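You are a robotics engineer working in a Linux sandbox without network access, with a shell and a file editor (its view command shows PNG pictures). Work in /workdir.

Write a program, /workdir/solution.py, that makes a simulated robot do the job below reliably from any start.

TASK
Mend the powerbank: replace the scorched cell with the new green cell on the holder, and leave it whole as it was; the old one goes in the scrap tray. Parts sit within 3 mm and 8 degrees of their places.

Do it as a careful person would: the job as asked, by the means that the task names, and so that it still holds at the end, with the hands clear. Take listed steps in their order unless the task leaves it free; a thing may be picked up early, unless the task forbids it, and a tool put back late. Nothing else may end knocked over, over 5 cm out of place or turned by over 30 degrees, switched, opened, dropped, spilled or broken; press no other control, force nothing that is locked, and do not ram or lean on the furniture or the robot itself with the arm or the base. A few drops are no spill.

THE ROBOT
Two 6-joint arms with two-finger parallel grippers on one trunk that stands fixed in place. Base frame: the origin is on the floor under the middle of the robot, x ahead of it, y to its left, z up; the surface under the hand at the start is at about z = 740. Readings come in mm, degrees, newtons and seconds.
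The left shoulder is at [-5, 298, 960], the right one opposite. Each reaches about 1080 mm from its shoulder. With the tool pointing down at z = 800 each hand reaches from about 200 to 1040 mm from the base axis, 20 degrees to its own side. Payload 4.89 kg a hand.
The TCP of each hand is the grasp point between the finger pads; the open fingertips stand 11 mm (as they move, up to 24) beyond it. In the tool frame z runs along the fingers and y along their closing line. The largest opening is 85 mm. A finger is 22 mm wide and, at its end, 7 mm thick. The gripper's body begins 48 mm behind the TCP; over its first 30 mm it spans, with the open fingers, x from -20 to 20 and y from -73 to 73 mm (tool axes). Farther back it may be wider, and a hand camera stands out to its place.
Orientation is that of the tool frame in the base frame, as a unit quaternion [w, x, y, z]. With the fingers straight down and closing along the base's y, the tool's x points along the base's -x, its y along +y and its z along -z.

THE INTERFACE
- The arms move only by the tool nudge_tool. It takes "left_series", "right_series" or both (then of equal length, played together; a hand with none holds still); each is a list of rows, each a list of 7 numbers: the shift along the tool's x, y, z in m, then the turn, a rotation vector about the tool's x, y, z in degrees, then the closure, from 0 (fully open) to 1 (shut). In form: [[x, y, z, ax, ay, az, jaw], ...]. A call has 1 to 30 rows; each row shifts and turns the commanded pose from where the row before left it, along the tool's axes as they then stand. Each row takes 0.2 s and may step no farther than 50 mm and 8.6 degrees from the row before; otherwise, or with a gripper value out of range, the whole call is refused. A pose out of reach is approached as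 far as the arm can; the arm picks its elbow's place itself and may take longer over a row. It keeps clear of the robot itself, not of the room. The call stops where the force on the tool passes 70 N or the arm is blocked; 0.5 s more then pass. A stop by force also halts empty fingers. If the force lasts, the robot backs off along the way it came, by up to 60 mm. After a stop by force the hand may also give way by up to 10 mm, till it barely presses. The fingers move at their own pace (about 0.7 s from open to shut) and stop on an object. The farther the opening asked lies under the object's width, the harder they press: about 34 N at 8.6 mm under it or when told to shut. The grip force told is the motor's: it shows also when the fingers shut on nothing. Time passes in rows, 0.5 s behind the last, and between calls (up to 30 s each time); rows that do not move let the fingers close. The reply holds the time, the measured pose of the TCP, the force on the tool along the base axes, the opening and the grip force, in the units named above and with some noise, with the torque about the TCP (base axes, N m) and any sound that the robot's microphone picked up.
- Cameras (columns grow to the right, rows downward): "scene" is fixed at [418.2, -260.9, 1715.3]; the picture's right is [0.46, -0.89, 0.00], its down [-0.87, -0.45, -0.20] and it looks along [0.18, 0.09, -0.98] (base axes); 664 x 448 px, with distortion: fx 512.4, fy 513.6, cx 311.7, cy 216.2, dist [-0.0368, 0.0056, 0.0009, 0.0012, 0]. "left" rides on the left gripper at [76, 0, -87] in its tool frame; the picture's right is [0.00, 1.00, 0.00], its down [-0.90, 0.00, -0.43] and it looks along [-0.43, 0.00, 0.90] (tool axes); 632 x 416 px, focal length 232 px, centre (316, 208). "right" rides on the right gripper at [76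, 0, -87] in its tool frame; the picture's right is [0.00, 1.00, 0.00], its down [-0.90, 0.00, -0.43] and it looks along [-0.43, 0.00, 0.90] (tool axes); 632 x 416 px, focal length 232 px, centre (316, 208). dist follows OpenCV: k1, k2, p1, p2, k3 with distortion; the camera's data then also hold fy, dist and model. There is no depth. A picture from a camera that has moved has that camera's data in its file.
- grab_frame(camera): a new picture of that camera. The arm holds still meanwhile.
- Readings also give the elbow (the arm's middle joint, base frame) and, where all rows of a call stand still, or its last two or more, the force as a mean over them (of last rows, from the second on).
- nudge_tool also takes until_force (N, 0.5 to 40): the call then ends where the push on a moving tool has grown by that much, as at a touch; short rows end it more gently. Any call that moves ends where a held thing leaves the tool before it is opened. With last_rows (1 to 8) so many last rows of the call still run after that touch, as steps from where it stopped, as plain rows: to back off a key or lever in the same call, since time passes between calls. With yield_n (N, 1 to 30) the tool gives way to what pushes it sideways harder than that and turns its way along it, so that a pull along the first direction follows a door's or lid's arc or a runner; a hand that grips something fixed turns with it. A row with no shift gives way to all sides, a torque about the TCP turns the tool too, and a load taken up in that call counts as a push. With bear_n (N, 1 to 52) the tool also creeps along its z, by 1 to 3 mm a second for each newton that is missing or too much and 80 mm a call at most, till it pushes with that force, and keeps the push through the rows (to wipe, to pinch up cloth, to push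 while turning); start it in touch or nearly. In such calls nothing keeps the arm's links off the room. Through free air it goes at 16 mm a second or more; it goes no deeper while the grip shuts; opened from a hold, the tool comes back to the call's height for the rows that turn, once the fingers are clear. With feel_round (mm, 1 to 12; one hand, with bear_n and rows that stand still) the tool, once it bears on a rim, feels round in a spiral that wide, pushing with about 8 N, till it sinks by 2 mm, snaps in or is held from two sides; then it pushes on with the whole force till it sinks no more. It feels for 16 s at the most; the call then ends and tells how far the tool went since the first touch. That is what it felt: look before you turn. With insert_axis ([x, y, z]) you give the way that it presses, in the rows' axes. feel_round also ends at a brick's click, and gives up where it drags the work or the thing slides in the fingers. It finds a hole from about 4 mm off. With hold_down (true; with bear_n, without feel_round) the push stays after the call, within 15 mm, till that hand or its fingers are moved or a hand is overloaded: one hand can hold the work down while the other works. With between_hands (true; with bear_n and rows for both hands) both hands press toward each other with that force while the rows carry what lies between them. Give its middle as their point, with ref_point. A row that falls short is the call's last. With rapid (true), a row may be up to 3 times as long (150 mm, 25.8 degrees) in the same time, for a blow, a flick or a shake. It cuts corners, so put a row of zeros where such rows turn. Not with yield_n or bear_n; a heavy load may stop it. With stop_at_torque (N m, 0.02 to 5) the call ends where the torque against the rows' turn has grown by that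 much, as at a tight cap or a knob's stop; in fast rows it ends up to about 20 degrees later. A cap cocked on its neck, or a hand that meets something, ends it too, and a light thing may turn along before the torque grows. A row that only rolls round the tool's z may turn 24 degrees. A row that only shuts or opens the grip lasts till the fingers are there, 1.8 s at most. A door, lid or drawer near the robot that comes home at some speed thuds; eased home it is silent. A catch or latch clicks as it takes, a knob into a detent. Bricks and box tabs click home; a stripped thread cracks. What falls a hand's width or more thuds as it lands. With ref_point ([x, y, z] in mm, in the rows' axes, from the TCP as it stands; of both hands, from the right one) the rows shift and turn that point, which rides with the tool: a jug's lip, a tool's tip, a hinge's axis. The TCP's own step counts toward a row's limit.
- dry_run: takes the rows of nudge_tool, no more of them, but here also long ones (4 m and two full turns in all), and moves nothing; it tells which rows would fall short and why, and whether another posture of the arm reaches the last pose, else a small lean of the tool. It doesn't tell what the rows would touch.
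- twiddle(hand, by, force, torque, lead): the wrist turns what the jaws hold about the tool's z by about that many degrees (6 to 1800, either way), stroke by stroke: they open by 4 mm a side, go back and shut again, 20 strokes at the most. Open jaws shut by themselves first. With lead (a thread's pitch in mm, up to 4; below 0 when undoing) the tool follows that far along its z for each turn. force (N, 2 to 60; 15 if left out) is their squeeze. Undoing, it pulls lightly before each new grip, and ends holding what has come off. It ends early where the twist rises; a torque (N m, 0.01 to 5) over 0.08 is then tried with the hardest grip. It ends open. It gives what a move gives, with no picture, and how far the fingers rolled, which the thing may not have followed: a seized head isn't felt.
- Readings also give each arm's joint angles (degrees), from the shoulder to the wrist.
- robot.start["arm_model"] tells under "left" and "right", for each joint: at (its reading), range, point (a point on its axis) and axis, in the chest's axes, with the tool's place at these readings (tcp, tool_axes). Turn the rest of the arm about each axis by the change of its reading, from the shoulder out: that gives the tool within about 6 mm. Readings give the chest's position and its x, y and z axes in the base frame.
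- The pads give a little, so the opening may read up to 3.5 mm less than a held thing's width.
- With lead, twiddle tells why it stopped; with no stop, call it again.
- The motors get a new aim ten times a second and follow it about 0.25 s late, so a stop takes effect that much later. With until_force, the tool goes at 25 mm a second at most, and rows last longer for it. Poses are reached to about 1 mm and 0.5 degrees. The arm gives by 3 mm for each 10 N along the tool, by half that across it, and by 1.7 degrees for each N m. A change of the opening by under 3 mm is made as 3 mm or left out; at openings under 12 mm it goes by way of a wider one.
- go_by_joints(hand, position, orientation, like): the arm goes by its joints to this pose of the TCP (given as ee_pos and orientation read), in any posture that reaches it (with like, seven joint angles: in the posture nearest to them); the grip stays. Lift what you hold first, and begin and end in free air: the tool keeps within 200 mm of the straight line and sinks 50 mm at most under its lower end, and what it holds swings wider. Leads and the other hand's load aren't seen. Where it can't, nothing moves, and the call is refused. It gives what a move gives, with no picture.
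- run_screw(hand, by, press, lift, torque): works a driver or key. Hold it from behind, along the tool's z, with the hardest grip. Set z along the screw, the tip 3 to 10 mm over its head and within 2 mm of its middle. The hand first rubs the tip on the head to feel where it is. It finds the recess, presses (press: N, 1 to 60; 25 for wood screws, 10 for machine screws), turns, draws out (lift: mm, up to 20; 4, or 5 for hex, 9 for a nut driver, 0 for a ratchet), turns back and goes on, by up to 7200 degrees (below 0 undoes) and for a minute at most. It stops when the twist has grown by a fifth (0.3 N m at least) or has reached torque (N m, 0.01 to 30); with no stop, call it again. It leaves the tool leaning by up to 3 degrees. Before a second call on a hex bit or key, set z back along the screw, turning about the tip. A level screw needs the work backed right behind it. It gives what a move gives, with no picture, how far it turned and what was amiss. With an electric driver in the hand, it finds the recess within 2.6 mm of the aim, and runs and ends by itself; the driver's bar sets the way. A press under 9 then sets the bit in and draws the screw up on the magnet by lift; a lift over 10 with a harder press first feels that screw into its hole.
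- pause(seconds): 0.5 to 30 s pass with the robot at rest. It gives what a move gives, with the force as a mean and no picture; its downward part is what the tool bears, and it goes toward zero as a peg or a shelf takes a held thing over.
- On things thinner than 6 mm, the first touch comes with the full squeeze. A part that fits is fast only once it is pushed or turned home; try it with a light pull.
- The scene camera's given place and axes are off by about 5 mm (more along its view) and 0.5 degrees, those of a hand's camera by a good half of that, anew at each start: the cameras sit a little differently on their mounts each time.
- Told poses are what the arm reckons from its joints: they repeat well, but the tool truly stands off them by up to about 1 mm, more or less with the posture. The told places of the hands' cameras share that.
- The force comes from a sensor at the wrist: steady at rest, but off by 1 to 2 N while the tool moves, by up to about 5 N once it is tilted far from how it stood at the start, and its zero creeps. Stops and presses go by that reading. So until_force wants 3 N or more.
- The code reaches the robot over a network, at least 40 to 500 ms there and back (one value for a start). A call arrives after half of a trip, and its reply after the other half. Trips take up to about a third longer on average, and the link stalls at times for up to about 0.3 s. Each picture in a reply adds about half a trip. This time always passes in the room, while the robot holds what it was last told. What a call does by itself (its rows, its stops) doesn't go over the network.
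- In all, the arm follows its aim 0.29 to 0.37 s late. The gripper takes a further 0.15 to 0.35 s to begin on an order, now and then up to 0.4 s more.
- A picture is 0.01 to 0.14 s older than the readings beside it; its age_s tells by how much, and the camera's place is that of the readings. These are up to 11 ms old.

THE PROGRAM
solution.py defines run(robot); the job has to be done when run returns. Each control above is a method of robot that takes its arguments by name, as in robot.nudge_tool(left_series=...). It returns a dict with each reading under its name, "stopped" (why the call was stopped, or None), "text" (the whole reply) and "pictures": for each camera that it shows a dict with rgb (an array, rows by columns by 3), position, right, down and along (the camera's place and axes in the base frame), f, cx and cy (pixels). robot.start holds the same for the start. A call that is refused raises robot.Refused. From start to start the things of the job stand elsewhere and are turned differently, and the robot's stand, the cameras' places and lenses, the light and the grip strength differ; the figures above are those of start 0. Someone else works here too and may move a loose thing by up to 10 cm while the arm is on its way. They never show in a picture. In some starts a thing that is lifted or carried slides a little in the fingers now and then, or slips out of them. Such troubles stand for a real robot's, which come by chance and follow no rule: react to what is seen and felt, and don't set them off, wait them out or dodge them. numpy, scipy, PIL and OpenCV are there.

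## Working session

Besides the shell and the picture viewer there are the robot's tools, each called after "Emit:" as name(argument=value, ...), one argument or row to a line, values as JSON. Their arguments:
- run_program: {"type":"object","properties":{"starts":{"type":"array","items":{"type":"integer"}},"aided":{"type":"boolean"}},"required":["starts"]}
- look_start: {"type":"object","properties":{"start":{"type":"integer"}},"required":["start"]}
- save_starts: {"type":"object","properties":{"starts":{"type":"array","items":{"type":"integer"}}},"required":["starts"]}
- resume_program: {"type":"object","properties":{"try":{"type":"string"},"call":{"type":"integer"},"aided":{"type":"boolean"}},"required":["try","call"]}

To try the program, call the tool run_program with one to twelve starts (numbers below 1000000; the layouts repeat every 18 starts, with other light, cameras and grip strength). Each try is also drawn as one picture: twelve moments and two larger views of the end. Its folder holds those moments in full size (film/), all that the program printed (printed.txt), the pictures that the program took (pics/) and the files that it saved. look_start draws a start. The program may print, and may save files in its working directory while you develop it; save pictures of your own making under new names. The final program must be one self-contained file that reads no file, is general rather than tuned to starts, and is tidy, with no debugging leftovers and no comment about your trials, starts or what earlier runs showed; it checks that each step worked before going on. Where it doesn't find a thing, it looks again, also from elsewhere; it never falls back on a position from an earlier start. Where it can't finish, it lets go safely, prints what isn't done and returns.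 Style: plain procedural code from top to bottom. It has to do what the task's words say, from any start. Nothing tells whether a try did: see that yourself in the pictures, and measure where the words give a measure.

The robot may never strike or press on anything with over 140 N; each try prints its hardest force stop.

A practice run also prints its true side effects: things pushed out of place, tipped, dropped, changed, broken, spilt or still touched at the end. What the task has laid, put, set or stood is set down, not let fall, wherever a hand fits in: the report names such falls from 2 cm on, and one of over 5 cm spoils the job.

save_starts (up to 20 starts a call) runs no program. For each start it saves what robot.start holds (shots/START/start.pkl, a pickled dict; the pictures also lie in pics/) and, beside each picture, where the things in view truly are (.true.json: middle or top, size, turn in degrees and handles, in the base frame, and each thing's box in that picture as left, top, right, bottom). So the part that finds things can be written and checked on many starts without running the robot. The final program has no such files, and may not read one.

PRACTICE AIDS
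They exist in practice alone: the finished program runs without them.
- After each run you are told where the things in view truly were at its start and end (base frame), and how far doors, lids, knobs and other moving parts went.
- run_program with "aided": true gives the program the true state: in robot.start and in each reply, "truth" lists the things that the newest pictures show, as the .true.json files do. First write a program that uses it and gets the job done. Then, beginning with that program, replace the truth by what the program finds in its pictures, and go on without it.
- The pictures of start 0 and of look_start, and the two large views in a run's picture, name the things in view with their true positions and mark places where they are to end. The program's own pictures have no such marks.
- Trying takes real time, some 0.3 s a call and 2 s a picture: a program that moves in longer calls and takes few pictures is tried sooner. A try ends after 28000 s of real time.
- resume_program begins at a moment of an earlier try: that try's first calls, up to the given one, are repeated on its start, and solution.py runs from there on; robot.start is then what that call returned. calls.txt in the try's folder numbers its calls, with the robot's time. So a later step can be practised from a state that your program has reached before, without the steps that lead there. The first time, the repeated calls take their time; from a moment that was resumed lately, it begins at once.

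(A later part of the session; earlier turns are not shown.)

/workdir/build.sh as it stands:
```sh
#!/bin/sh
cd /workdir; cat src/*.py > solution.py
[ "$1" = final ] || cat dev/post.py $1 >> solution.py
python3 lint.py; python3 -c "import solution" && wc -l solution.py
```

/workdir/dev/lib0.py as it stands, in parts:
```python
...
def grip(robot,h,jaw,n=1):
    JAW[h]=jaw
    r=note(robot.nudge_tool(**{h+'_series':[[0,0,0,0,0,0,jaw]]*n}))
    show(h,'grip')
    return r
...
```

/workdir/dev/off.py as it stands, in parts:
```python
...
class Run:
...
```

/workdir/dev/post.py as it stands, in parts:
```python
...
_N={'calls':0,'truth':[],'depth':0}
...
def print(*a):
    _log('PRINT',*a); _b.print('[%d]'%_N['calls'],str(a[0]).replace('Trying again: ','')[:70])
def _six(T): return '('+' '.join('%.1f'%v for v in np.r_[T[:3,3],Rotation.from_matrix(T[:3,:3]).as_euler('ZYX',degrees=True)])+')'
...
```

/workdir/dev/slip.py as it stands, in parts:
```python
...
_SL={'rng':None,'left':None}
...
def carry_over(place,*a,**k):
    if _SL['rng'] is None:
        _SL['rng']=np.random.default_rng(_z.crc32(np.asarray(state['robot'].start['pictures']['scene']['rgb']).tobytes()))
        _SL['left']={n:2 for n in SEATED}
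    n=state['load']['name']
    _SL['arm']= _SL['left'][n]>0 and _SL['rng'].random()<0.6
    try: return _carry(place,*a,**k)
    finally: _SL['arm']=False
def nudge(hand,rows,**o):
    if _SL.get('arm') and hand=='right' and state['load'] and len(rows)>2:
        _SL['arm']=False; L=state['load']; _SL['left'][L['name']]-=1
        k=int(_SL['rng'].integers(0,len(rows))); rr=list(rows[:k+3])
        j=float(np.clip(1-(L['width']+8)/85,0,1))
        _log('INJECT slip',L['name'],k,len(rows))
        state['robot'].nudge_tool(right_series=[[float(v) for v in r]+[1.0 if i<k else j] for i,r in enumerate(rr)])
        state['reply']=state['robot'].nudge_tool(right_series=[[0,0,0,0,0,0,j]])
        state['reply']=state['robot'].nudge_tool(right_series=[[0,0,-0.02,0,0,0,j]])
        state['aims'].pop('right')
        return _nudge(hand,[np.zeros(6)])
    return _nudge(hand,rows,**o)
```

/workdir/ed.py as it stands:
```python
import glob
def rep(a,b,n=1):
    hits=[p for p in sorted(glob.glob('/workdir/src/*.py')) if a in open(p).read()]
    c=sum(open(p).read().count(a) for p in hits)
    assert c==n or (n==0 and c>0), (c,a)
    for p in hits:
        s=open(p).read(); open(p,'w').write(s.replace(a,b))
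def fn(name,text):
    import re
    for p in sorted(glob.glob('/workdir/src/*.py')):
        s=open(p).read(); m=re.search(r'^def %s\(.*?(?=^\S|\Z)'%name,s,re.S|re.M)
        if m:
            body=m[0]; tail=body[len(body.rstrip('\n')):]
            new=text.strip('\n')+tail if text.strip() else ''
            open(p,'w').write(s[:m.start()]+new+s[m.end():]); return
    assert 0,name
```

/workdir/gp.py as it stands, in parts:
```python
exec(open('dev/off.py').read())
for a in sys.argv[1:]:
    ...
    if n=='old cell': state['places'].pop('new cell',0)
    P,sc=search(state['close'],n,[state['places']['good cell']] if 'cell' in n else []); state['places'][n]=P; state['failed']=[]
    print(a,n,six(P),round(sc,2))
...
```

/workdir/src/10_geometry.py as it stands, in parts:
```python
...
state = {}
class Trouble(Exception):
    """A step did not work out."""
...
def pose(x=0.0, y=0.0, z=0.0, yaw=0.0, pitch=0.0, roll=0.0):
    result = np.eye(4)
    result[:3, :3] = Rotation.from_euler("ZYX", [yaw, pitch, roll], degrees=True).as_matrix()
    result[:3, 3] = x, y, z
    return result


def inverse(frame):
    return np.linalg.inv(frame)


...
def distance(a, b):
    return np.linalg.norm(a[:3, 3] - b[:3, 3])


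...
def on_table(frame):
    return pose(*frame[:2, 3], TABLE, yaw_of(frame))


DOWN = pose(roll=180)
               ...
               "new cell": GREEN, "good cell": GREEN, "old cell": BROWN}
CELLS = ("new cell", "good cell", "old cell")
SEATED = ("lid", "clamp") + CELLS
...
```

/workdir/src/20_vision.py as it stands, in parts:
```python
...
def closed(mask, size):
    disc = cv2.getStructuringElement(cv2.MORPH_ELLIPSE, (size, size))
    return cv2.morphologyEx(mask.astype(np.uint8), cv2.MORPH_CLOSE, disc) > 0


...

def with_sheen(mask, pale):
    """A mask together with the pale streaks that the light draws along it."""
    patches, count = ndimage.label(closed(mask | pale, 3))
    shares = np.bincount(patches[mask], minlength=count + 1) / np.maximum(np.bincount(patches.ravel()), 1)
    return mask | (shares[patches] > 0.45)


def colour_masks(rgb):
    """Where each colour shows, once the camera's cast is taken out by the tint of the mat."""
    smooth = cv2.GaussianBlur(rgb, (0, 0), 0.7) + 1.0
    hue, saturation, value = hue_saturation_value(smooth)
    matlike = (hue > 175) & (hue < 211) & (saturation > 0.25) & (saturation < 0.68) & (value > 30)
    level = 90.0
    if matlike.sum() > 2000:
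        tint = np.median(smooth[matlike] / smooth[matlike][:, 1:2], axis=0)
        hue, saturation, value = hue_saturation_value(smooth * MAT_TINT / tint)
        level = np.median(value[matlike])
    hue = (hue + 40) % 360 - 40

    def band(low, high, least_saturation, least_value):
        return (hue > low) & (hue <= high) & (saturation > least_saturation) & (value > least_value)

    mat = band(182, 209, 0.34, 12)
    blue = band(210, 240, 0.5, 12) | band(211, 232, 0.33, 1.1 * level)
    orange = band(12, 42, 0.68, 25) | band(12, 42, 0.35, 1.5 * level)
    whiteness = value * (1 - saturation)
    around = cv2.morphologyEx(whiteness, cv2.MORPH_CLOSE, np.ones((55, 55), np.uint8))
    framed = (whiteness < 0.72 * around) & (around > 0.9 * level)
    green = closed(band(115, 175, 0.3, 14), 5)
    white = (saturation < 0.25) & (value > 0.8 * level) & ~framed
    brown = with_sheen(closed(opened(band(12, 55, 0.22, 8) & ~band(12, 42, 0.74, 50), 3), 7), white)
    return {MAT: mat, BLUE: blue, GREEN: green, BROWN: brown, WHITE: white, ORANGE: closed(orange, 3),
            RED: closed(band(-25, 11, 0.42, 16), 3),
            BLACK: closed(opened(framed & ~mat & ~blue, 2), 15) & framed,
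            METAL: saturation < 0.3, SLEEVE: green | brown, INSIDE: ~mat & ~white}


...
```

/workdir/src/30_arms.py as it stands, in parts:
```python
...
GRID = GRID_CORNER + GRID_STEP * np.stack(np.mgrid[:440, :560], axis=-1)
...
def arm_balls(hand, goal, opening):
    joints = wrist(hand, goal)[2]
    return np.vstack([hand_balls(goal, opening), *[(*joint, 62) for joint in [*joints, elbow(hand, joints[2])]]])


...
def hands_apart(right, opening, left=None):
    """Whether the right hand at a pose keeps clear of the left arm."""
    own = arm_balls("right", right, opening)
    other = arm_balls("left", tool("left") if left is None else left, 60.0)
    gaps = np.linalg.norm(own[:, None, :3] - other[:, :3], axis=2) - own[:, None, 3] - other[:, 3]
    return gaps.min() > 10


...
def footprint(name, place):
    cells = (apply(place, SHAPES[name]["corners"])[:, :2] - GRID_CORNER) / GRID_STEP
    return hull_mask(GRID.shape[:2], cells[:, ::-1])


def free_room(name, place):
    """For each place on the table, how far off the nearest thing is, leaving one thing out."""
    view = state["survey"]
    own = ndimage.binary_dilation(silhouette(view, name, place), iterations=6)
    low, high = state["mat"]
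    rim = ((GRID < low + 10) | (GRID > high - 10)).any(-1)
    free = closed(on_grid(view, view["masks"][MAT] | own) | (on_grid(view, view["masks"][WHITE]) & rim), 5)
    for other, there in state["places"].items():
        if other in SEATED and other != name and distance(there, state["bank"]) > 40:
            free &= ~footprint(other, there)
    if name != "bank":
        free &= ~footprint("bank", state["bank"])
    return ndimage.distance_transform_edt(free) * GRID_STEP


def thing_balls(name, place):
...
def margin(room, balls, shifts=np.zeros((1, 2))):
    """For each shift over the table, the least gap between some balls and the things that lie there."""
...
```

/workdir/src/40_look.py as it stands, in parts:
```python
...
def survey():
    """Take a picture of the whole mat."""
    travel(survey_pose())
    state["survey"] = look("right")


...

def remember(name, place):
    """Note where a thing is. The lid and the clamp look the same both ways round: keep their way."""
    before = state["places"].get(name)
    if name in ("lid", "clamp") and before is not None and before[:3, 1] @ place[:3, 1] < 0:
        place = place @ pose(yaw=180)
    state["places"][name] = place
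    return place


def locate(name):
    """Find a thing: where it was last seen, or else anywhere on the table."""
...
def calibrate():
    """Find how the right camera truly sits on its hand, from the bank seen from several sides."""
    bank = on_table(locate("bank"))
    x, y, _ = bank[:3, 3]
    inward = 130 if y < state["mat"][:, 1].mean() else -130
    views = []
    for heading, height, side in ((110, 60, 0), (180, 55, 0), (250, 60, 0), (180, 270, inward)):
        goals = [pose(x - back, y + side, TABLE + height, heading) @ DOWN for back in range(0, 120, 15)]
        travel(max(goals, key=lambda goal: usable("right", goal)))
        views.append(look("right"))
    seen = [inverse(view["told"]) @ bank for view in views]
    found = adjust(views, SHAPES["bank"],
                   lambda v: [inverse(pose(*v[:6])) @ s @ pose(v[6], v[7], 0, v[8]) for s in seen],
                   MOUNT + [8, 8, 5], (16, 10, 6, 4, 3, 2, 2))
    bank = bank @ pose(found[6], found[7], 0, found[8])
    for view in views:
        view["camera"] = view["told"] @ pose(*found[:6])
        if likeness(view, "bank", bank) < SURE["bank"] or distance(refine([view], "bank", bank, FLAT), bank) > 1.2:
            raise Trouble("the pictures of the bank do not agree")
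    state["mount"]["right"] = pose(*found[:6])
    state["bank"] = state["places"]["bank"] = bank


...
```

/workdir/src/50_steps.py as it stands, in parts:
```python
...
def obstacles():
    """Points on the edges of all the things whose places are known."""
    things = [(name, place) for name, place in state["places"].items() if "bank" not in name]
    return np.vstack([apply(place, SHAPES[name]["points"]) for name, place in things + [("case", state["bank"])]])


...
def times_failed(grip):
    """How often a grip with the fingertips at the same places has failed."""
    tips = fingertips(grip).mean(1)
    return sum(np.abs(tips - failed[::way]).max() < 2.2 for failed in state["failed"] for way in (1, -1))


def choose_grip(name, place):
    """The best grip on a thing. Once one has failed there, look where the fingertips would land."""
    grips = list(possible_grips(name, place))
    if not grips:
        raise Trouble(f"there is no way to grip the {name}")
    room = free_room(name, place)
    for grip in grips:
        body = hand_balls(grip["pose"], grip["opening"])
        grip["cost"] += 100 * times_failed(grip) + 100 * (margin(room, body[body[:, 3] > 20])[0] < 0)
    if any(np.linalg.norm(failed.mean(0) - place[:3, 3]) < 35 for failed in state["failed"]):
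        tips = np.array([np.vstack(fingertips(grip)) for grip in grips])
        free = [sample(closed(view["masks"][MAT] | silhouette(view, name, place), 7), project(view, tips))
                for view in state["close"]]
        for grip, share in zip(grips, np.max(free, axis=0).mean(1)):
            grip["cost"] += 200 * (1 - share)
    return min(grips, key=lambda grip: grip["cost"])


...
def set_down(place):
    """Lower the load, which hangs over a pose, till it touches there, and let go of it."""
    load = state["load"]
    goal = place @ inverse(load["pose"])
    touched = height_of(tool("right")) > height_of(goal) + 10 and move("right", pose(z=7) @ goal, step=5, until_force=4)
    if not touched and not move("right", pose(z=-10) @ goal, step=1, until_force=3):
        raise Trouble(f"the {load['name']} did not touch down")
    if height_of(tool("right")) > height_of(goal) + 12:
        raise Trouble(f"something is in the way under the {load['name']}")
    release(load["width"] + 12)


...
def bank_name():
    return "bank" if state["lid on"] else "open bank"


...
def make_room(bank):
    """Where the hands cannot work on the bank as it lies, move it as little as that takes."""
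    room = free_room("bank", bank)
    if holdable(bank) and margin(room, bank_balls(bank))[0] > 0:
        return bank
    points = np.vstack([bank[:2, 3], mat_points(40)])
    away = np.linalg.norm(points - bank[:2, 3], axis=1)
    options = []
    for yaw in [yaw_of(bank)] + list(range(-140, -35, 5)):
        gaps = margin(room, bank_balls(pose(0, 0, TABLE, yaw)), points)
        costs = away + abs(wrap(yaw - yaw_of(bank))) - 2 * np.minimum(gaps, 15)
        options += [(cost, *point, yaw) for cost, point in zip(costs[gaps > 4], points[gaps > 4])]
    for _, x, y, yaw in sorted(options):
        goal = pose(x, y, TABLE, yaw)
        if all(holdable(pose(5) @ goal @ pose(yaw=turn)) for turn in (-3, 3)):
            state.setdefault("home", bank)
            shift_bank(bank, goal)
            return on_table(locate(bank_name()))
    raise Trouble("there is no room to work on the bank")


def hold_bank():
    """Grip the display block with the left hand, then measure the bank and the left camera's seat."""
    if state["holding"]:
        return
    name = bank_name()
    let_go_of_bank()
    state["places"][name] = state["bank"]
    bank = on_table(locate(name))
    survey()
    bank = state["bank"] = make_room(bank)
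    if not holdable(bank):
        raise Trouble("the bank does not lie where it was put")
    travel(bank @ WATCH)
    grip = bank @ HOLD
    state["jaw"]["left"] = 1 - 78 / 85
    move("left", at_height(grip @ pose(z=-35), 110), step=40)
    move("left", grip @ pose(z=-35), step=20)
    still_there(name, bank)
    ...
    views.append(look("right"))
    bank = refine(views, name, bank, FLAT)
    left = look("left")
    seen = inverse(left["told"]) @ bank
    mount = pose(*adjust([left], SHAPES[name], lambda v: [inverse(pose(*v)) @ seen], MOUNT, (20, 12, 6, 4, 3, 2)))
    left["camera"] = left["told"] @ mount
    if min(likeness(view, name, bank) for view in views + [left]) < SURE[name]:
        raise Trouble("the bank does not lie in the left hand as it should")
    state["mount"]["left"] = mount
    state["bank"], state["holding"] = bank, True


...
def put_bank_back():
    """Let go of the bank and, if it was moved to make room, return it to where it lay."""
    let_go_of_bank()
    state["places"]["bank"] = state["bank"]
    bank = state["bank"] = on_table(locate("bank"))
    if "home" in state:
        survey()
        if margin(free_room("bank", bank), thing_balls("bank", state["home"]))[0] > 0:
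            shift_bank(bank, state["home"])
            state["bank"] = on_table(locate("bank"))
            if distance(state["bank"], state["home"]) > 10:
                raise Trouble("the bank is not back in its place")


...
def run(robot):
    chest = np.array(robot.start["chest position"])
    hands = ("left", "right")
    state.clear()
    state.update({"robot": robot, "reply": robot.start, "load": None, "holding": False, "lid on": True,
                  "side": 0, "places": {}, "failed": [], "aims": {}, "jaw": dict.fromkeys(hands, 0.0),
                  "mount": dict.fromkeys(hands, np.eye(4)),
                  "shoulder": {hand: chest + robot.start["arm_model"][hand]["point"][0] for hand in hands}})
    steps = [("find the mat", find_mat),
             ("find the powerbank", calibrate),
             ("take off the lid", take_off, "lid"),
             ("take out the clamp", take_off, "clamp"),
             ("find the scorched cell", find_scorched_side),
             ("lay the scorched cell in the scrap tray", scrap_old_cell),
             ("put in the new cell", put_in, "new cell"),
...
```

```bash
cd /workdir && python3 - <<'E'
from ed import *
rep('''def with_sheen(mask, pale):
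    """A mask together with the pale streaks that the light draws along it."""
    patches, count = ndimage.label(closed(mask | pale, 3))''','''def together_with(mask, extra):
    """A mask and those extra patches, such as sheen or shade, that are the lesser part of the same thing."""
    patches, count = ndimage.label(closed(mask | extra, 3))''')
rep('brown = with_sheen(','brown = together_with(')
rep('''    orange = band(12, 42, 0.68, 25) | band(12, 42, 0.35, 1.5 * level)
''','''    orange = together_with(band(12, 42, 0.68, 25) | band(12, 42, 0.35, 1.5 * level), band(0, 42, 0.6, 10))
''')
rep('''def remember(name, place):
    """Note where a thing is. The lid and the clamp look the same both ways round: keep their way."""
    before = state["places"].get(name)
''','''def remember(name, place):
    """Note where a thing is. The lid and the clamp look the same both ways round: keep their way."""
    if name in BANKS:
        return remember_bank(on_table(place))
    before = state["places"].get(name)
''')
rep('''def remember(name, place):''','''def remember_bank(bank):
    """Note where the bank is, and with it the parts in it."""
    places, before = state["places"], state.get("bank", bank)
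    for name in places:
        if distance(places[name], before) < 40:
            places[name] = bank @ inverse(before) @ places[name]
    state["bank"] = places["bank"] = places["open bank"] = bank
    return bank


def remember(name, place):''')
rep('''CELLS = ("new cell"''','''BANKS = ("bank", "open bank")
CELLS = ("new cell"''')
rep('''if "bank" not in name]''','''if name not in BANKS]''')
rep('''    bank = on_table(locate("bank"))
    x, y, _''','''    bank = locate("bank")
    x, y, _''')
rep('''    state["bank"] = state["places"]["bank"] = bank
''','''    remember_bank(bank)
''')
rep('''return on_table(locate(bank_name()))''','''return locate(bank_name())''')
rep('''    state["places"][name] = state["bank"]
    bank = on_table(locate(name))
    survey()
    bank = state["bank"] = make_room(bank)''','''    bank = locate(name)
    survey()
    bank = make_room(bank)''')
rep('''    state["mount"]["left"] = mount
    state["bank"], state["holding"] = bank, True''','''    state["mount"]["left"], state["holding"] = mount, True
    remember_bank(bank)''')
rep('''    state["places"]["bank"] = state["bank"]
    bank = state["bank"] = on_table(locate("bank"))''','''    bank = locate("bank")''')
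rep('''            state["bank"] = on_table(locate("bank"))
            if distance(state["bank"], state["home"]) > 10:''','''            if distance(locate("bank"), state["home"]) > 10:''')
rep('''        grip["cost"] += 100 * times_failed(grip) + 100 * (margin(room, body[body[:, 3] > 20])[0] < 0)
''','''        grip["cost"] += (100 * times_failed(grip) + 100 * (margin(room, body[body[:, 3] > 20])[0] < 0)
                         + 25 * (not hands_apart(grip["pose"], grip["opening"])))
''')
rep('''        raise Trouble(f"something is in the way under''','''        state["blocked"].append(place[:2, 3])
        raise Trouble(f"something is in the way under''')
rep('''    if name != "bank":
        free &= ~footprint("bank", state["bank"])
''','''    if name != "bank":
        free &= ~footprint("bank", state["bank"])
    for point in state["blocked"]:
        free &= np.linalg.norm(GRID - point, axis=-1) > 15
''')
rep('''"failed": [], "aims": {}, ''','''"failed": [], "blocked": [], "aims": {},
                  ''')
rep('''dict.fromkeys(hands, 0.0),
                  "mount"''','''dict.fromkeys(hands, 0.0), "mount"''')
exec(open('dev/off.py').read())
for k in range(18):
    d=sorted(glob.glob('runs/01[0-5]_start%d'%k))[-1]; R=Run(int(d[5:8]),k)
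    gaps=[(lambda b:(b[-1,1]-state['mat'][0][1]+100))(arm_balls('right',pose(*map(float,m[1].split()))@DOWN,60)) for l in R.lines for m in [re.match(r' *#\d+ \S+ r \((.*?)\)',l)] if m]
    print(k,int(min(gaps)),end='; ')
E
sed -i "s/state\['failed'\]=\[\]/state['failed']=[]; state['blocked']=[]; state['reply']={'left_ee_pos':(state['bank']@HOLD)[:3,3],'left_orientation':np.roll(Rotation.from_matrix((state['bank']@HOLD)[:3,:3]).as_quat(),1)}/" gp.py; python3 gp.py 18/18:226 18/21:180; ./build.sh dev/slip.py
```

```text
18/18:226 clamp [ 588.5  -150.82  747.56  159.95   89.99   76.9 ] 0.92
    [  4.   0.  -8.  -0. -90.   0.] 4.5 16 spare 1.5 cost 96  0.1s
    [  4.   0.  -8.  -0. -90.   0.] 4.5 16 spare 1.5 cost 196  0.1s
18/21:180 new cell [ 588.38 -227.24  757.84  -99.78   -9.05    0.  ] 0.72
    [ 1. -0. -5. -0.  0. -0.] 18 27 spare 2.9 cost 0  0.3s
    [ 1. -1. -5.  0.  0. -9.] 18 22 spare 2.9 cost 82  0.3s
1554 solution.pyTraceback (most recent call last):
  File "<stdin>", line 73, in <module>
  File "<string>", line 30, in __init__
FileNotFoundError: [Errno 2] No such file or directory: '/workdir/runs/010_start0/state.pkl'
```

```bash
cd /workdir && python3 - <<'E'
from ed import *
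rep('band(0, 42, 0.6, 10)','band(0, 13, 0.6, 10)')
p='dev/post.py'; s=open(p).read()
s=s.replace("""; _b.print('[%d]'%_N['calls'],str(a[0]).replace('Trying again: ','')[:70])""","""
    if 'Trying' not in a[0]: _b.print('[%d]'%_N['calls'],a[0][:70])""")
open(p,'w').write(s)
p='dev/slip.py'; s=open(p).read()
s=s.replace("{n:2 for n in SEATED}","{}").replace("_SL['left'][n]>0 and _SL['rng'].random()<0.6","_SL['left'].setdefault((n,state['side']),4 if n in CELLS else 2)>0 and _SL['rng'].random()<0.85")
s=s.replace("_SL['left'][L['name']]-=1","_SL['left'][L['name'],state['side']]-=1")
s+="ATTEMPTS=13\n"
open(p,'w').write(s)
E
cat > tr.py <<'E'
import sys,re,glob
for d in sorted([d for a in sys.argv[1:] for d in glob.glob('/workdir/runs/%03d_start*'%int(a))],key=lambda d:(d.split('_')[0],int(d.split('start')[1]))):
    n=0;o=[];inj=False
    for l in open(d+'/log.txt'):
        m=re.match(r' *#(\d+)',l)
        if m: n=m[1]
        if 'INJECT' in l: inj=True
        if 'PRINT' in l:
            t=l.split('PRINT ')[1].strip().replace('Trying again: ','').rstrip('.')
            for a,b in(('the fingers met something on the way to the','MET'),(' slipped out of the fingers','~' if inj else ' SLIP'),('is no longer where it was','MOVED'),('the fingers did not close on the','MISS'),('the ',''),('The powerbank is mended','OK')): t=t.replace(a,b)
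            o.append('%s:%s'%(n,t[:50])); inj=False
        if 'leant' in l or 'blocked' in l or 'passed' in l: o.append('!!%s'%n)
        if '> let_go_of_bank' in l: o.append('L')
    print(d.split('/')[-1].replace('_start','/'),'; '.join(o))
E
./build.sh dev/slip.py
```

```text
1556 solution.py
```

Emit:
run_program(
  starts=[19,22,24,26],
  aided=true,
)

```text
start 19: the program ran to its end; ended at 1036 s after 704 calls; force stops 0; side effects: none; picture: runs/019_start19/film.png
truly, at the start (base frame, mm): powerbank middle [697.0, -29.0, 755.0], turned -77.0 degrees; green cell middle [630.0, -196.0, 749.0], turned 11.0 degrees; powerbank lid middle [700.0, -46.0, 758.0], turned -77.0 degrees; scrap tray top [807.0, -206.0, 743.0], turned 129.0 degrees; black charger box middle [655.0, 140.0, 753.0], turned -96.0 degrees; brown mailer right inner wall middle [665.0, 241.0, 741.0], turned to 0.0 degrees (shut 90.0, open 0.0); holder middle [638.0, -381.0, 747.0], turned -78.0 degrees; brown mailer right wall top middle [665.0, 275.0, 741.0], turned to 0.0 degrees (shut 90.0, open 0.0); brown mailer right front ear middle [576.0, 319.0, 741.0], turned to -0.0 degrees (shut 90.0, open 0.0); orange cable box middle [775.0, 140.0, 749.0], turned -96.0 degrees; brown mailer right outer wall middle [665.0, 310.0, 741.0], turned to -0.0 degrees (shut 90.0, open 0.0); scrap tray middle [807.0, -206.0, 754.0], turned -51.0 degrees; brown mailer right back ear middle [754.0, 319.0, 741.0], turned to -0.0 degrees (shut 90.0, open 0.0); brown mailer front wall middle [575.0, 440.0, 741.0], turned to 0.0 degrees (shut 90.0, open 0.0)
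truly, at the end (base frame, mm): powerbank middle [697.0, -29.0, 755.0], turned -77.0 degrees; powerbank lid middle [700.0, -45.0, 758.0], turned -77.0 degrees; scorched cell middle [808.0, -205.0, 753.0], turned -51.0 degrees; scrap tray top [807.0, -206.0, 743.0], turned 129.0 degrees; scrap tray middle [807.0, -206.0, 754.0], turned -51.0 degrees; black charger box middle [655.0, 140.0, 753.0], turned -96.0 degrees; orange cable box middle [775.0, 140.0, 749.0], turned -96.0 degrees; brown mailer right front ear middle [576.0, 319.0, 741.0], turned to -0.0 degrees (shut 90.0, open 0.0); brown mailer right inner wall middle [665.0, 241.0, 741.0], turned to 0.0 degrees (shut 90.0, open 0.0); brown mailer right wall top middle [665.0, 275.0, 741.0], turned to 0.0 degrees (shut 90.0, open 0.0); brown mailer right outer wall middle [665.0, 310.0, 741.0], turned to -0.0 degrees (shut 90.0, open 0.0); brown mailer front wall middle [575.0, 440.0, 741.0], turned to 0.0 degrees (shut 90.0, open 0.0); holder middle [638.0, -381.0, 747.0], turned -78.0 degrees; powerbank leaflet middle [1063.0, -211.0, 873.0], turned -88.0 degrees; brown mailer middle [665.0, 440.0, 741.0], turned -90.0 degrees; brown mailer right back ear middle [754.0, 319.0, 741.0], turned to -0.0 degrees (shut 90.0, open 0.0)
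truly, parts that move: brown mailer right inner wall turns from 90 (shut) to 0 (open) degrees: 0 at the start, 0 to 0 on the way, 0 at the end; brown mailer right wall top turns from 90 (shut) to 0 (open) degrees: 0 at the start, 0 to 0 on the way, 0 at the end; brown mailer right front ear turns from 90 (shut) to 0 (open) degrees: -0 at the start, -0 to -0 on the way, -0 at the end; brown mailer right outer wall turns from 90 (shut) to 0 (open) degrees: -0 at the start, -0 to -0 on the way, -0 at the end; brown mailer right back ear turns from 90 (shut) to 0 (open) degrees: -0 at the start, -0 to -0 on the way, -0 at the end; brown mailer front wall turns from 90 (shut) to 0 (open) degrees: 0 at the start, 0 to 0 on the way, 0 at the end; brown mailer left front ear turns from 90 (shut) to 0 (open) degrees: -0 at the start, -0 to -0 on the way, -0 at the end; brown mailer right lid wing turns from 90 (shut) to 0 (open) degrees: 0 at the start, 0 to 0 on the way, 0 at the end
[703] The powerbank is mended.

start 22: the program ran to its end; ended at 859 s after 584 calls; force stops 0; side effects: none; picture: runs/019_start22/film.png
truly, at the start (base frame, mm): powerbank middle [788.0, -145.0, 755.0], turned -128.0 degrees; green cell middle [625.0, -452.0, 749.0], turned -79.0 degrees; powerbank lid middle [777.0, -158.0, 758.0], turned -128.0 degrees; scrap tray top [807.0, -380.0, 743.0], turned 104.0 degrees; black charger box middle [655.0, 140.0, 753.0], turned -96.0 degrees; holder middle [611.0, -277.0, 747.0], turned -85.0 degrees; brown mailer right inner wall middle [665.0, 241.0, 741.0], turned to 0.0 degrees (shut 90.0, open 0.0); orange cable box middle [775.0, 140.0, 749.0], turned -96.0 degrees; brown mailer right wall top middle [665.0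, 275.0, 741.0], turned to 0.0 degrees (shut 90.0, open 0.0); brown mailer right front ear middle [576.0, 319.0, 741.0], turned to -0.0 degrees (shut 90.0, open 0.0); brown mailer right outer wall middle [665.0, 310.0, 741.0], turned to -0.0 degrees (shut 90.0, open 0.0); brown mailer right back ear middle [754.0, 319.0, 741.0], turned to -0.0 degrees (shut 90.0, open 0.0); scrap tray middle [807.0, -380.0, 754.0], turned -76.0 degrees; brown mailer right lid wing middle [845.0, 330.0, 741.0], turned to 0.0 degrees (shut 90.0, open 0.0); brown mailer front wall middle [575.0, 440.0, 741.0], turned to 0.0 degrees (shut 90.0, open 0.0); brown mailer middle [665.0, 440.0, 741.0], turned -90.0 degrees
truly, at the end (base frame, mm): powerbank middle [782.0, -143.0, 755.0], turned -110.0 degrees; green cell middle [790.0, -164.0, 751.0], turned -110.0 degrees; green cell middle [936.0, -272.0, 749.0], turned -110.0 degrees; cell clamp middle [736.0, -260.0, 752.0], turned 24.0 degrees; powerbank lid middle [666.0, -106.0, 752.0], turned -112.0 degrees; scorched cell middle [804.0, -380.0, 753.0], turned -121.0 degrees; scrap tray middle [807.0, -380.0, 754.0], turned -76.0 degrees; holder middle [611.0, -277.0, 747.0], turned -85.0 degrees; powerbank leaflet middle [1050.0, -260.0, 873.0], turned -97.0 degrees; orange cable box middle [775.0, 140.0, 749.0], turned -96.0 degrees
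truly, parts that move: brown mailer right inner wall turns from 90 (shut) to 0 (open) degrees: 0 at the start, 0 to 0 on the way, 0 at the end; brown mailer right wall top turns from 90 (shut) to 0 (open) degrees: 0 at the start, 0 to 0 on the way, 0 at the end; brown mailer right front ear turns from 90 (shut) to 0 (open) degrees: -0 at the start, -0 to -0 on the way, -0 at the end; brown mailer right outer wall turns from 90 (shut) to 0 (open) degrees: -0 at the start, -0 to -0 on the way, -0 at the end; brown mailer right back ear turns from 90 (shut) to 0 (open) degrees: -0 at the start, -0 to -0 on the way, -0 at the end; brown mailer right lid wing turns from 90 (shut) to 0 (open) degrees: 0 at the start, 0 to 0 on the way, 0 at the end; brown mailer front wall turns from 90 (shut) to 0 (open) degrees: 0 at the start, 0 to 0 on the way, 0 at the end; brown mailer left front ear turns from 90 (shut) to 0 (open) degrees: -0 at the start, -0 to -0 on the way, -0 at the end
[578] Stopped: the load is slipping from the fingers. Not done: put in the n

start 24: the program ran to its end; ended at 493 s after 321 calls; force stops 0; side effects: none; picture: runs/019_start24/film.png
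truly, at the start (base frame, mm): powerbank middle [774.0, -103.0, 755.0], turned -71.0 degrees; green cell middle [635.0, -294.0, 749.0], turned 102.0 degrees; powerbank lid middle [779.0, -119.0, 758.0], turned -71.0 degrees; scrap tray top [843.0, -277.0, 743.0], turned 13.0 degrees; black charger box middle [705.0, 140.0, 753.0], turned -96.0 degrees; brown mailer right inner wall middle [715.0, 241.0, 741.0], turned to 0.0 degrees (shut 90.0, open 0.0); holder middle [803.0, -429.0, 747.0], turned -86.0 degrees; scrap tray middle [843.0, -277.0, 754.0], turned -167.0 degrees; brown mailer right front ear middle [626.0, 319.0, 741.0], turned to -0.0 degrees (shut 90.0, open 0.0); brown mailer right wall top middle [715.0, 275.0, 741.0], turned to 0.0 degrees (shut 90.0, open 0.0); orange cable box middle [825.0, 140.0, 749.0], turned -96.0 degrees; brown mailer right outer wall middle [715.0, 310.0, 741.0], turned to -0.0 degrees (shut 90.0, open 0.0)
truly, at the end (base frame, mm): powerbank middle [773.0, -104.0, 755.0], turned -71.0 degrees; powerbank lid middle [779.0, -120.0, 758.0], turned -71.0 degrees; scorched cell middle [845.0, -276.0, 753.0], turned -77.0 degrees; scrap tray top [843.0, -277.0, 743.0], turned 13.0 degrees; scrap tray middle [843.0, -277.0, 754.0], turned -167.0 degrees; powerbank leaflet middle [1052.0, -180.0, 873.0], turned -90.0 degrees; orange cable box middle [825.0, 140.0, 749.0], turned -96.0 degrees; black charger box middle [705.0, 140.0, 753.0], turned -96.0 degrees; holder middle [803.0, -429.0, 747.0], turned -86.0 degrees
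truly, parts that move: brown mailer right inner wall turns from 90 (shut) to 0 (open) degrees: 0 at the start, 0 to 0 on the way, 0 at the end; brown mailer right front ear turns from 90 (shut) to 0 (open) degrees: -0 at the start, -0 to -0 on the way, -0 at the end; brown mailer right wall top turns from 90 (shut) to 0 (open) degrees: 0 at the start, 0 to 0 on the way, 0 at the end; brown mailer right outer wall turns from 90 (shut) to 0 (open) degrees: -0 at the start, -0 to -0 on the way, -0 at the end; brown mailer front wall turns from 90 (shut) to 0 (open) degrees: 0 at the start, 0 to 0 on the way, 0 at the end; brown mailer right back ear turns from 90 (shut) to 0 (open) degrees: -0 at the start, -0 to -0 on the way, -0 at the end; brown mailer left front ear turns from 90 (shut) to 0 (open) degrees: -0 at the start, -0 to -0 on the way, -0 at the end; brown mailer right lid wing turns from 90 (shut) to 0 (open) degrees: 0 at the start, 0 to 0 on the way, 0 at the end
[320] The powerbank is mended.

start 26: the program ran to its end; ended at 924 s after 618 calls; force stops 0; side effects: none; picture: runs/019_start26/film.png
truly, at the start (base frame, mm): powerbank middle [804.0, -223.0, 755.0], turned -117.0 degrees; green cell middle [624.0, -152.0, 749.0], turned -81.0 degrees; powerbank lid middle [796.0, -238.0, 758.0], turned -117.0 degrees; scrap tray top [789.0, -405.0, 743.0], turned 77.0 degrees; black charger box middle [655.0, 90.0, 753.0], turned -96.0 degrees; holder middle [596.0, -401.0, 747.0], turned -67.0 degrees; brown mailer right inner wall middle [665.0, 191.0, 741.0], turned to 0.0 degrees (shut 90.0, open 0.0); brown mailer right wall top middle [665.0, 225.0, 741.0], turned to 0.0 degrees (shut 90.0, open 0.0); orange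 cable box middle [775.0, 90.0, 749.0], turned -96.0 degrees; brown mailer right front ear middle [576.0, 269.0, 741.0], turned to -0.0 degrees (shut 90.0, open 0.0); brown mailer right outer wall middle [665.0, 260.0, 741.0], turned to -0.0 degrees (shut 90.0, open 0.0); brown mailer right back ear middle [754.0, 269.0, 741.0], turned to -0.0 degrees (shut 90.0, open 0.0)
truly, at the end (base frame, mm): powerbank middle [803.0, -223.0, 755.0], turned -118.0 degrees; powerbank lid middle [795.0, -238.0, 758.0], turned -118.0 degrees; scorched cell middle [812.0, -389.0, 753.0], turned -112.0 degrees; scrap tray top [789.0, -405.0, 743.0], turned 77.0 degrees; scrap tray middle [789.0, -405.0, 754.0], turned -103.0 degrees; powerbank leaflet middle [1026.0, -171.0, 873.0], turned -76.0 degrees; brown mailer right front ear middle [576.0, 269.0, 741.0], turned to -0.0 degrees (shut 90.0, open 0.0); holder middle [596.0, -401.0, 747.0], turned -67.0 degrees; brown mailer front wall middle [575.0, 390.0, 741.0], turned to 0.0 degrees (shut 90.0, open 0.0); brown mailer right wall top middle [665.0, 225.0, 741.0], turned to 0.0 degrees (shut 90.0, open 0.0); brown mailer right outer wall middle [665.0, 260.0, 741.0], turned to -0.0 degrees (shut 90.0, open 0.0); brown mailer right inner wall middle [665.0, 191.0, 741.0], turned to 0.0 degrees (shut 90.0, open 0.0); black charger box middle [655.0, 90.0, 753.0], turned -96.0 degrees; brown mailer middle [665.0, 390.0, 741.0], turned -90.0 degrees; orange cable box middle [775.0, 90.0, 749.0], turned -96.0 degrees; brown mailer right back ear middle [754.0, 269.0, 741.0], turned to -0.0 degrees (shut 90.0, open 0.0)
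truly, parts that move: brown mailer right inner wall turns from 90 (shut) to 0 (open) degrees: 0 at the start, 0 to 0 on the way, 0 at the end; brown mailer right wall top turns from 90 (shut) to 0 (open) degrees: 0 at the start, 0 to 0 on the way, 0 at the end; brown mailer right front ear turns from 90 (shut) to 0 (open) degrees: -0 at the start, -0 to -0 on the way, -0 at the end; brown mailer right outer wall turns from 90 (shut) to 0 (open) degrees: -0 at the start, -0 to -0 on the way, -0 at the end; brown mailer right back ear turns from 90 (shut) to 0 (open) degrees: -0 at the start, -0 to -0 on the way, -0 at the end; brown mailer front wall turns from 90 (shut) to 0 (open) degrees: 0 at the start, 0 to 0 on the way, 0 at the end; brown mailer left front ear turns from 90 (shut) to 0 (open) degrees: -0 at the start, -0 to -0 on the way, -0 at the end; brown mailer back wall turns from 90 (shut) to 0 (open) degrees: -0 at the start, -0 to -0 on the way, -0 at the end
[617] The powerbank is mended.
```

```bash
cd /workdir && python3 tr.py 19
```

```text
019/19 L; 62:lid~; 83:lid~; 105:clamp~; 132:clamp~; 161:old cell~; L; 195:old cell~; 225:old cell~; 257:old cell~; 273:old cell MOVED; 300:MET old cell; L; 404:new cell~; 422:new cell~; 444:new cell~; 469:new cell~; 484:MET new cell; 624:lid~; 646:lid~; L; 703:OK; L
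019/22 L; 62:lid~; 84:clamp~; 127:old cell~; 149:old cell MOVED; 180:old cell~; 204:MET old cell; 233:old cell~; 261:old cell~; 330:new cell~; 357:new cell is nowhere to be seen; 375:new cell SLIP; 403:new cell is nowhere to be seen; 434:new cell is nowhere to be seen; 461:new cell is nowhere to be seen; 496:MISS new cell; 497:load is slipping from fingers; 522:new cell SLIP; 540:MISS new cell; 541:load is slipping from fingers; 577:MISS new cell; 578:Stopped: load is slipping from fingers. Not done: ; L
019/24 L; 47:lid~; 114:new cell~; 138:clamp~; 158:clamp~; 211:clamp is not home in its seat; 259:lid~; 281:lid~; L; 320:OK; L
019/26 L; 78:clamp~; 108:old cell~; 128:MISS new cell; 147:new cell SLIP; 166:new cell~; L; 192:new cell~; L; 231:new cell~; 273:new cell~; 285:MET new cell; L; 310:new cell SLIP; L; 359:new cell SLIP; 405:clamp SLIP; 426:clamp~; 446:clamp~; 537:lid~; 561:lid~; L; 617:OK; L
```

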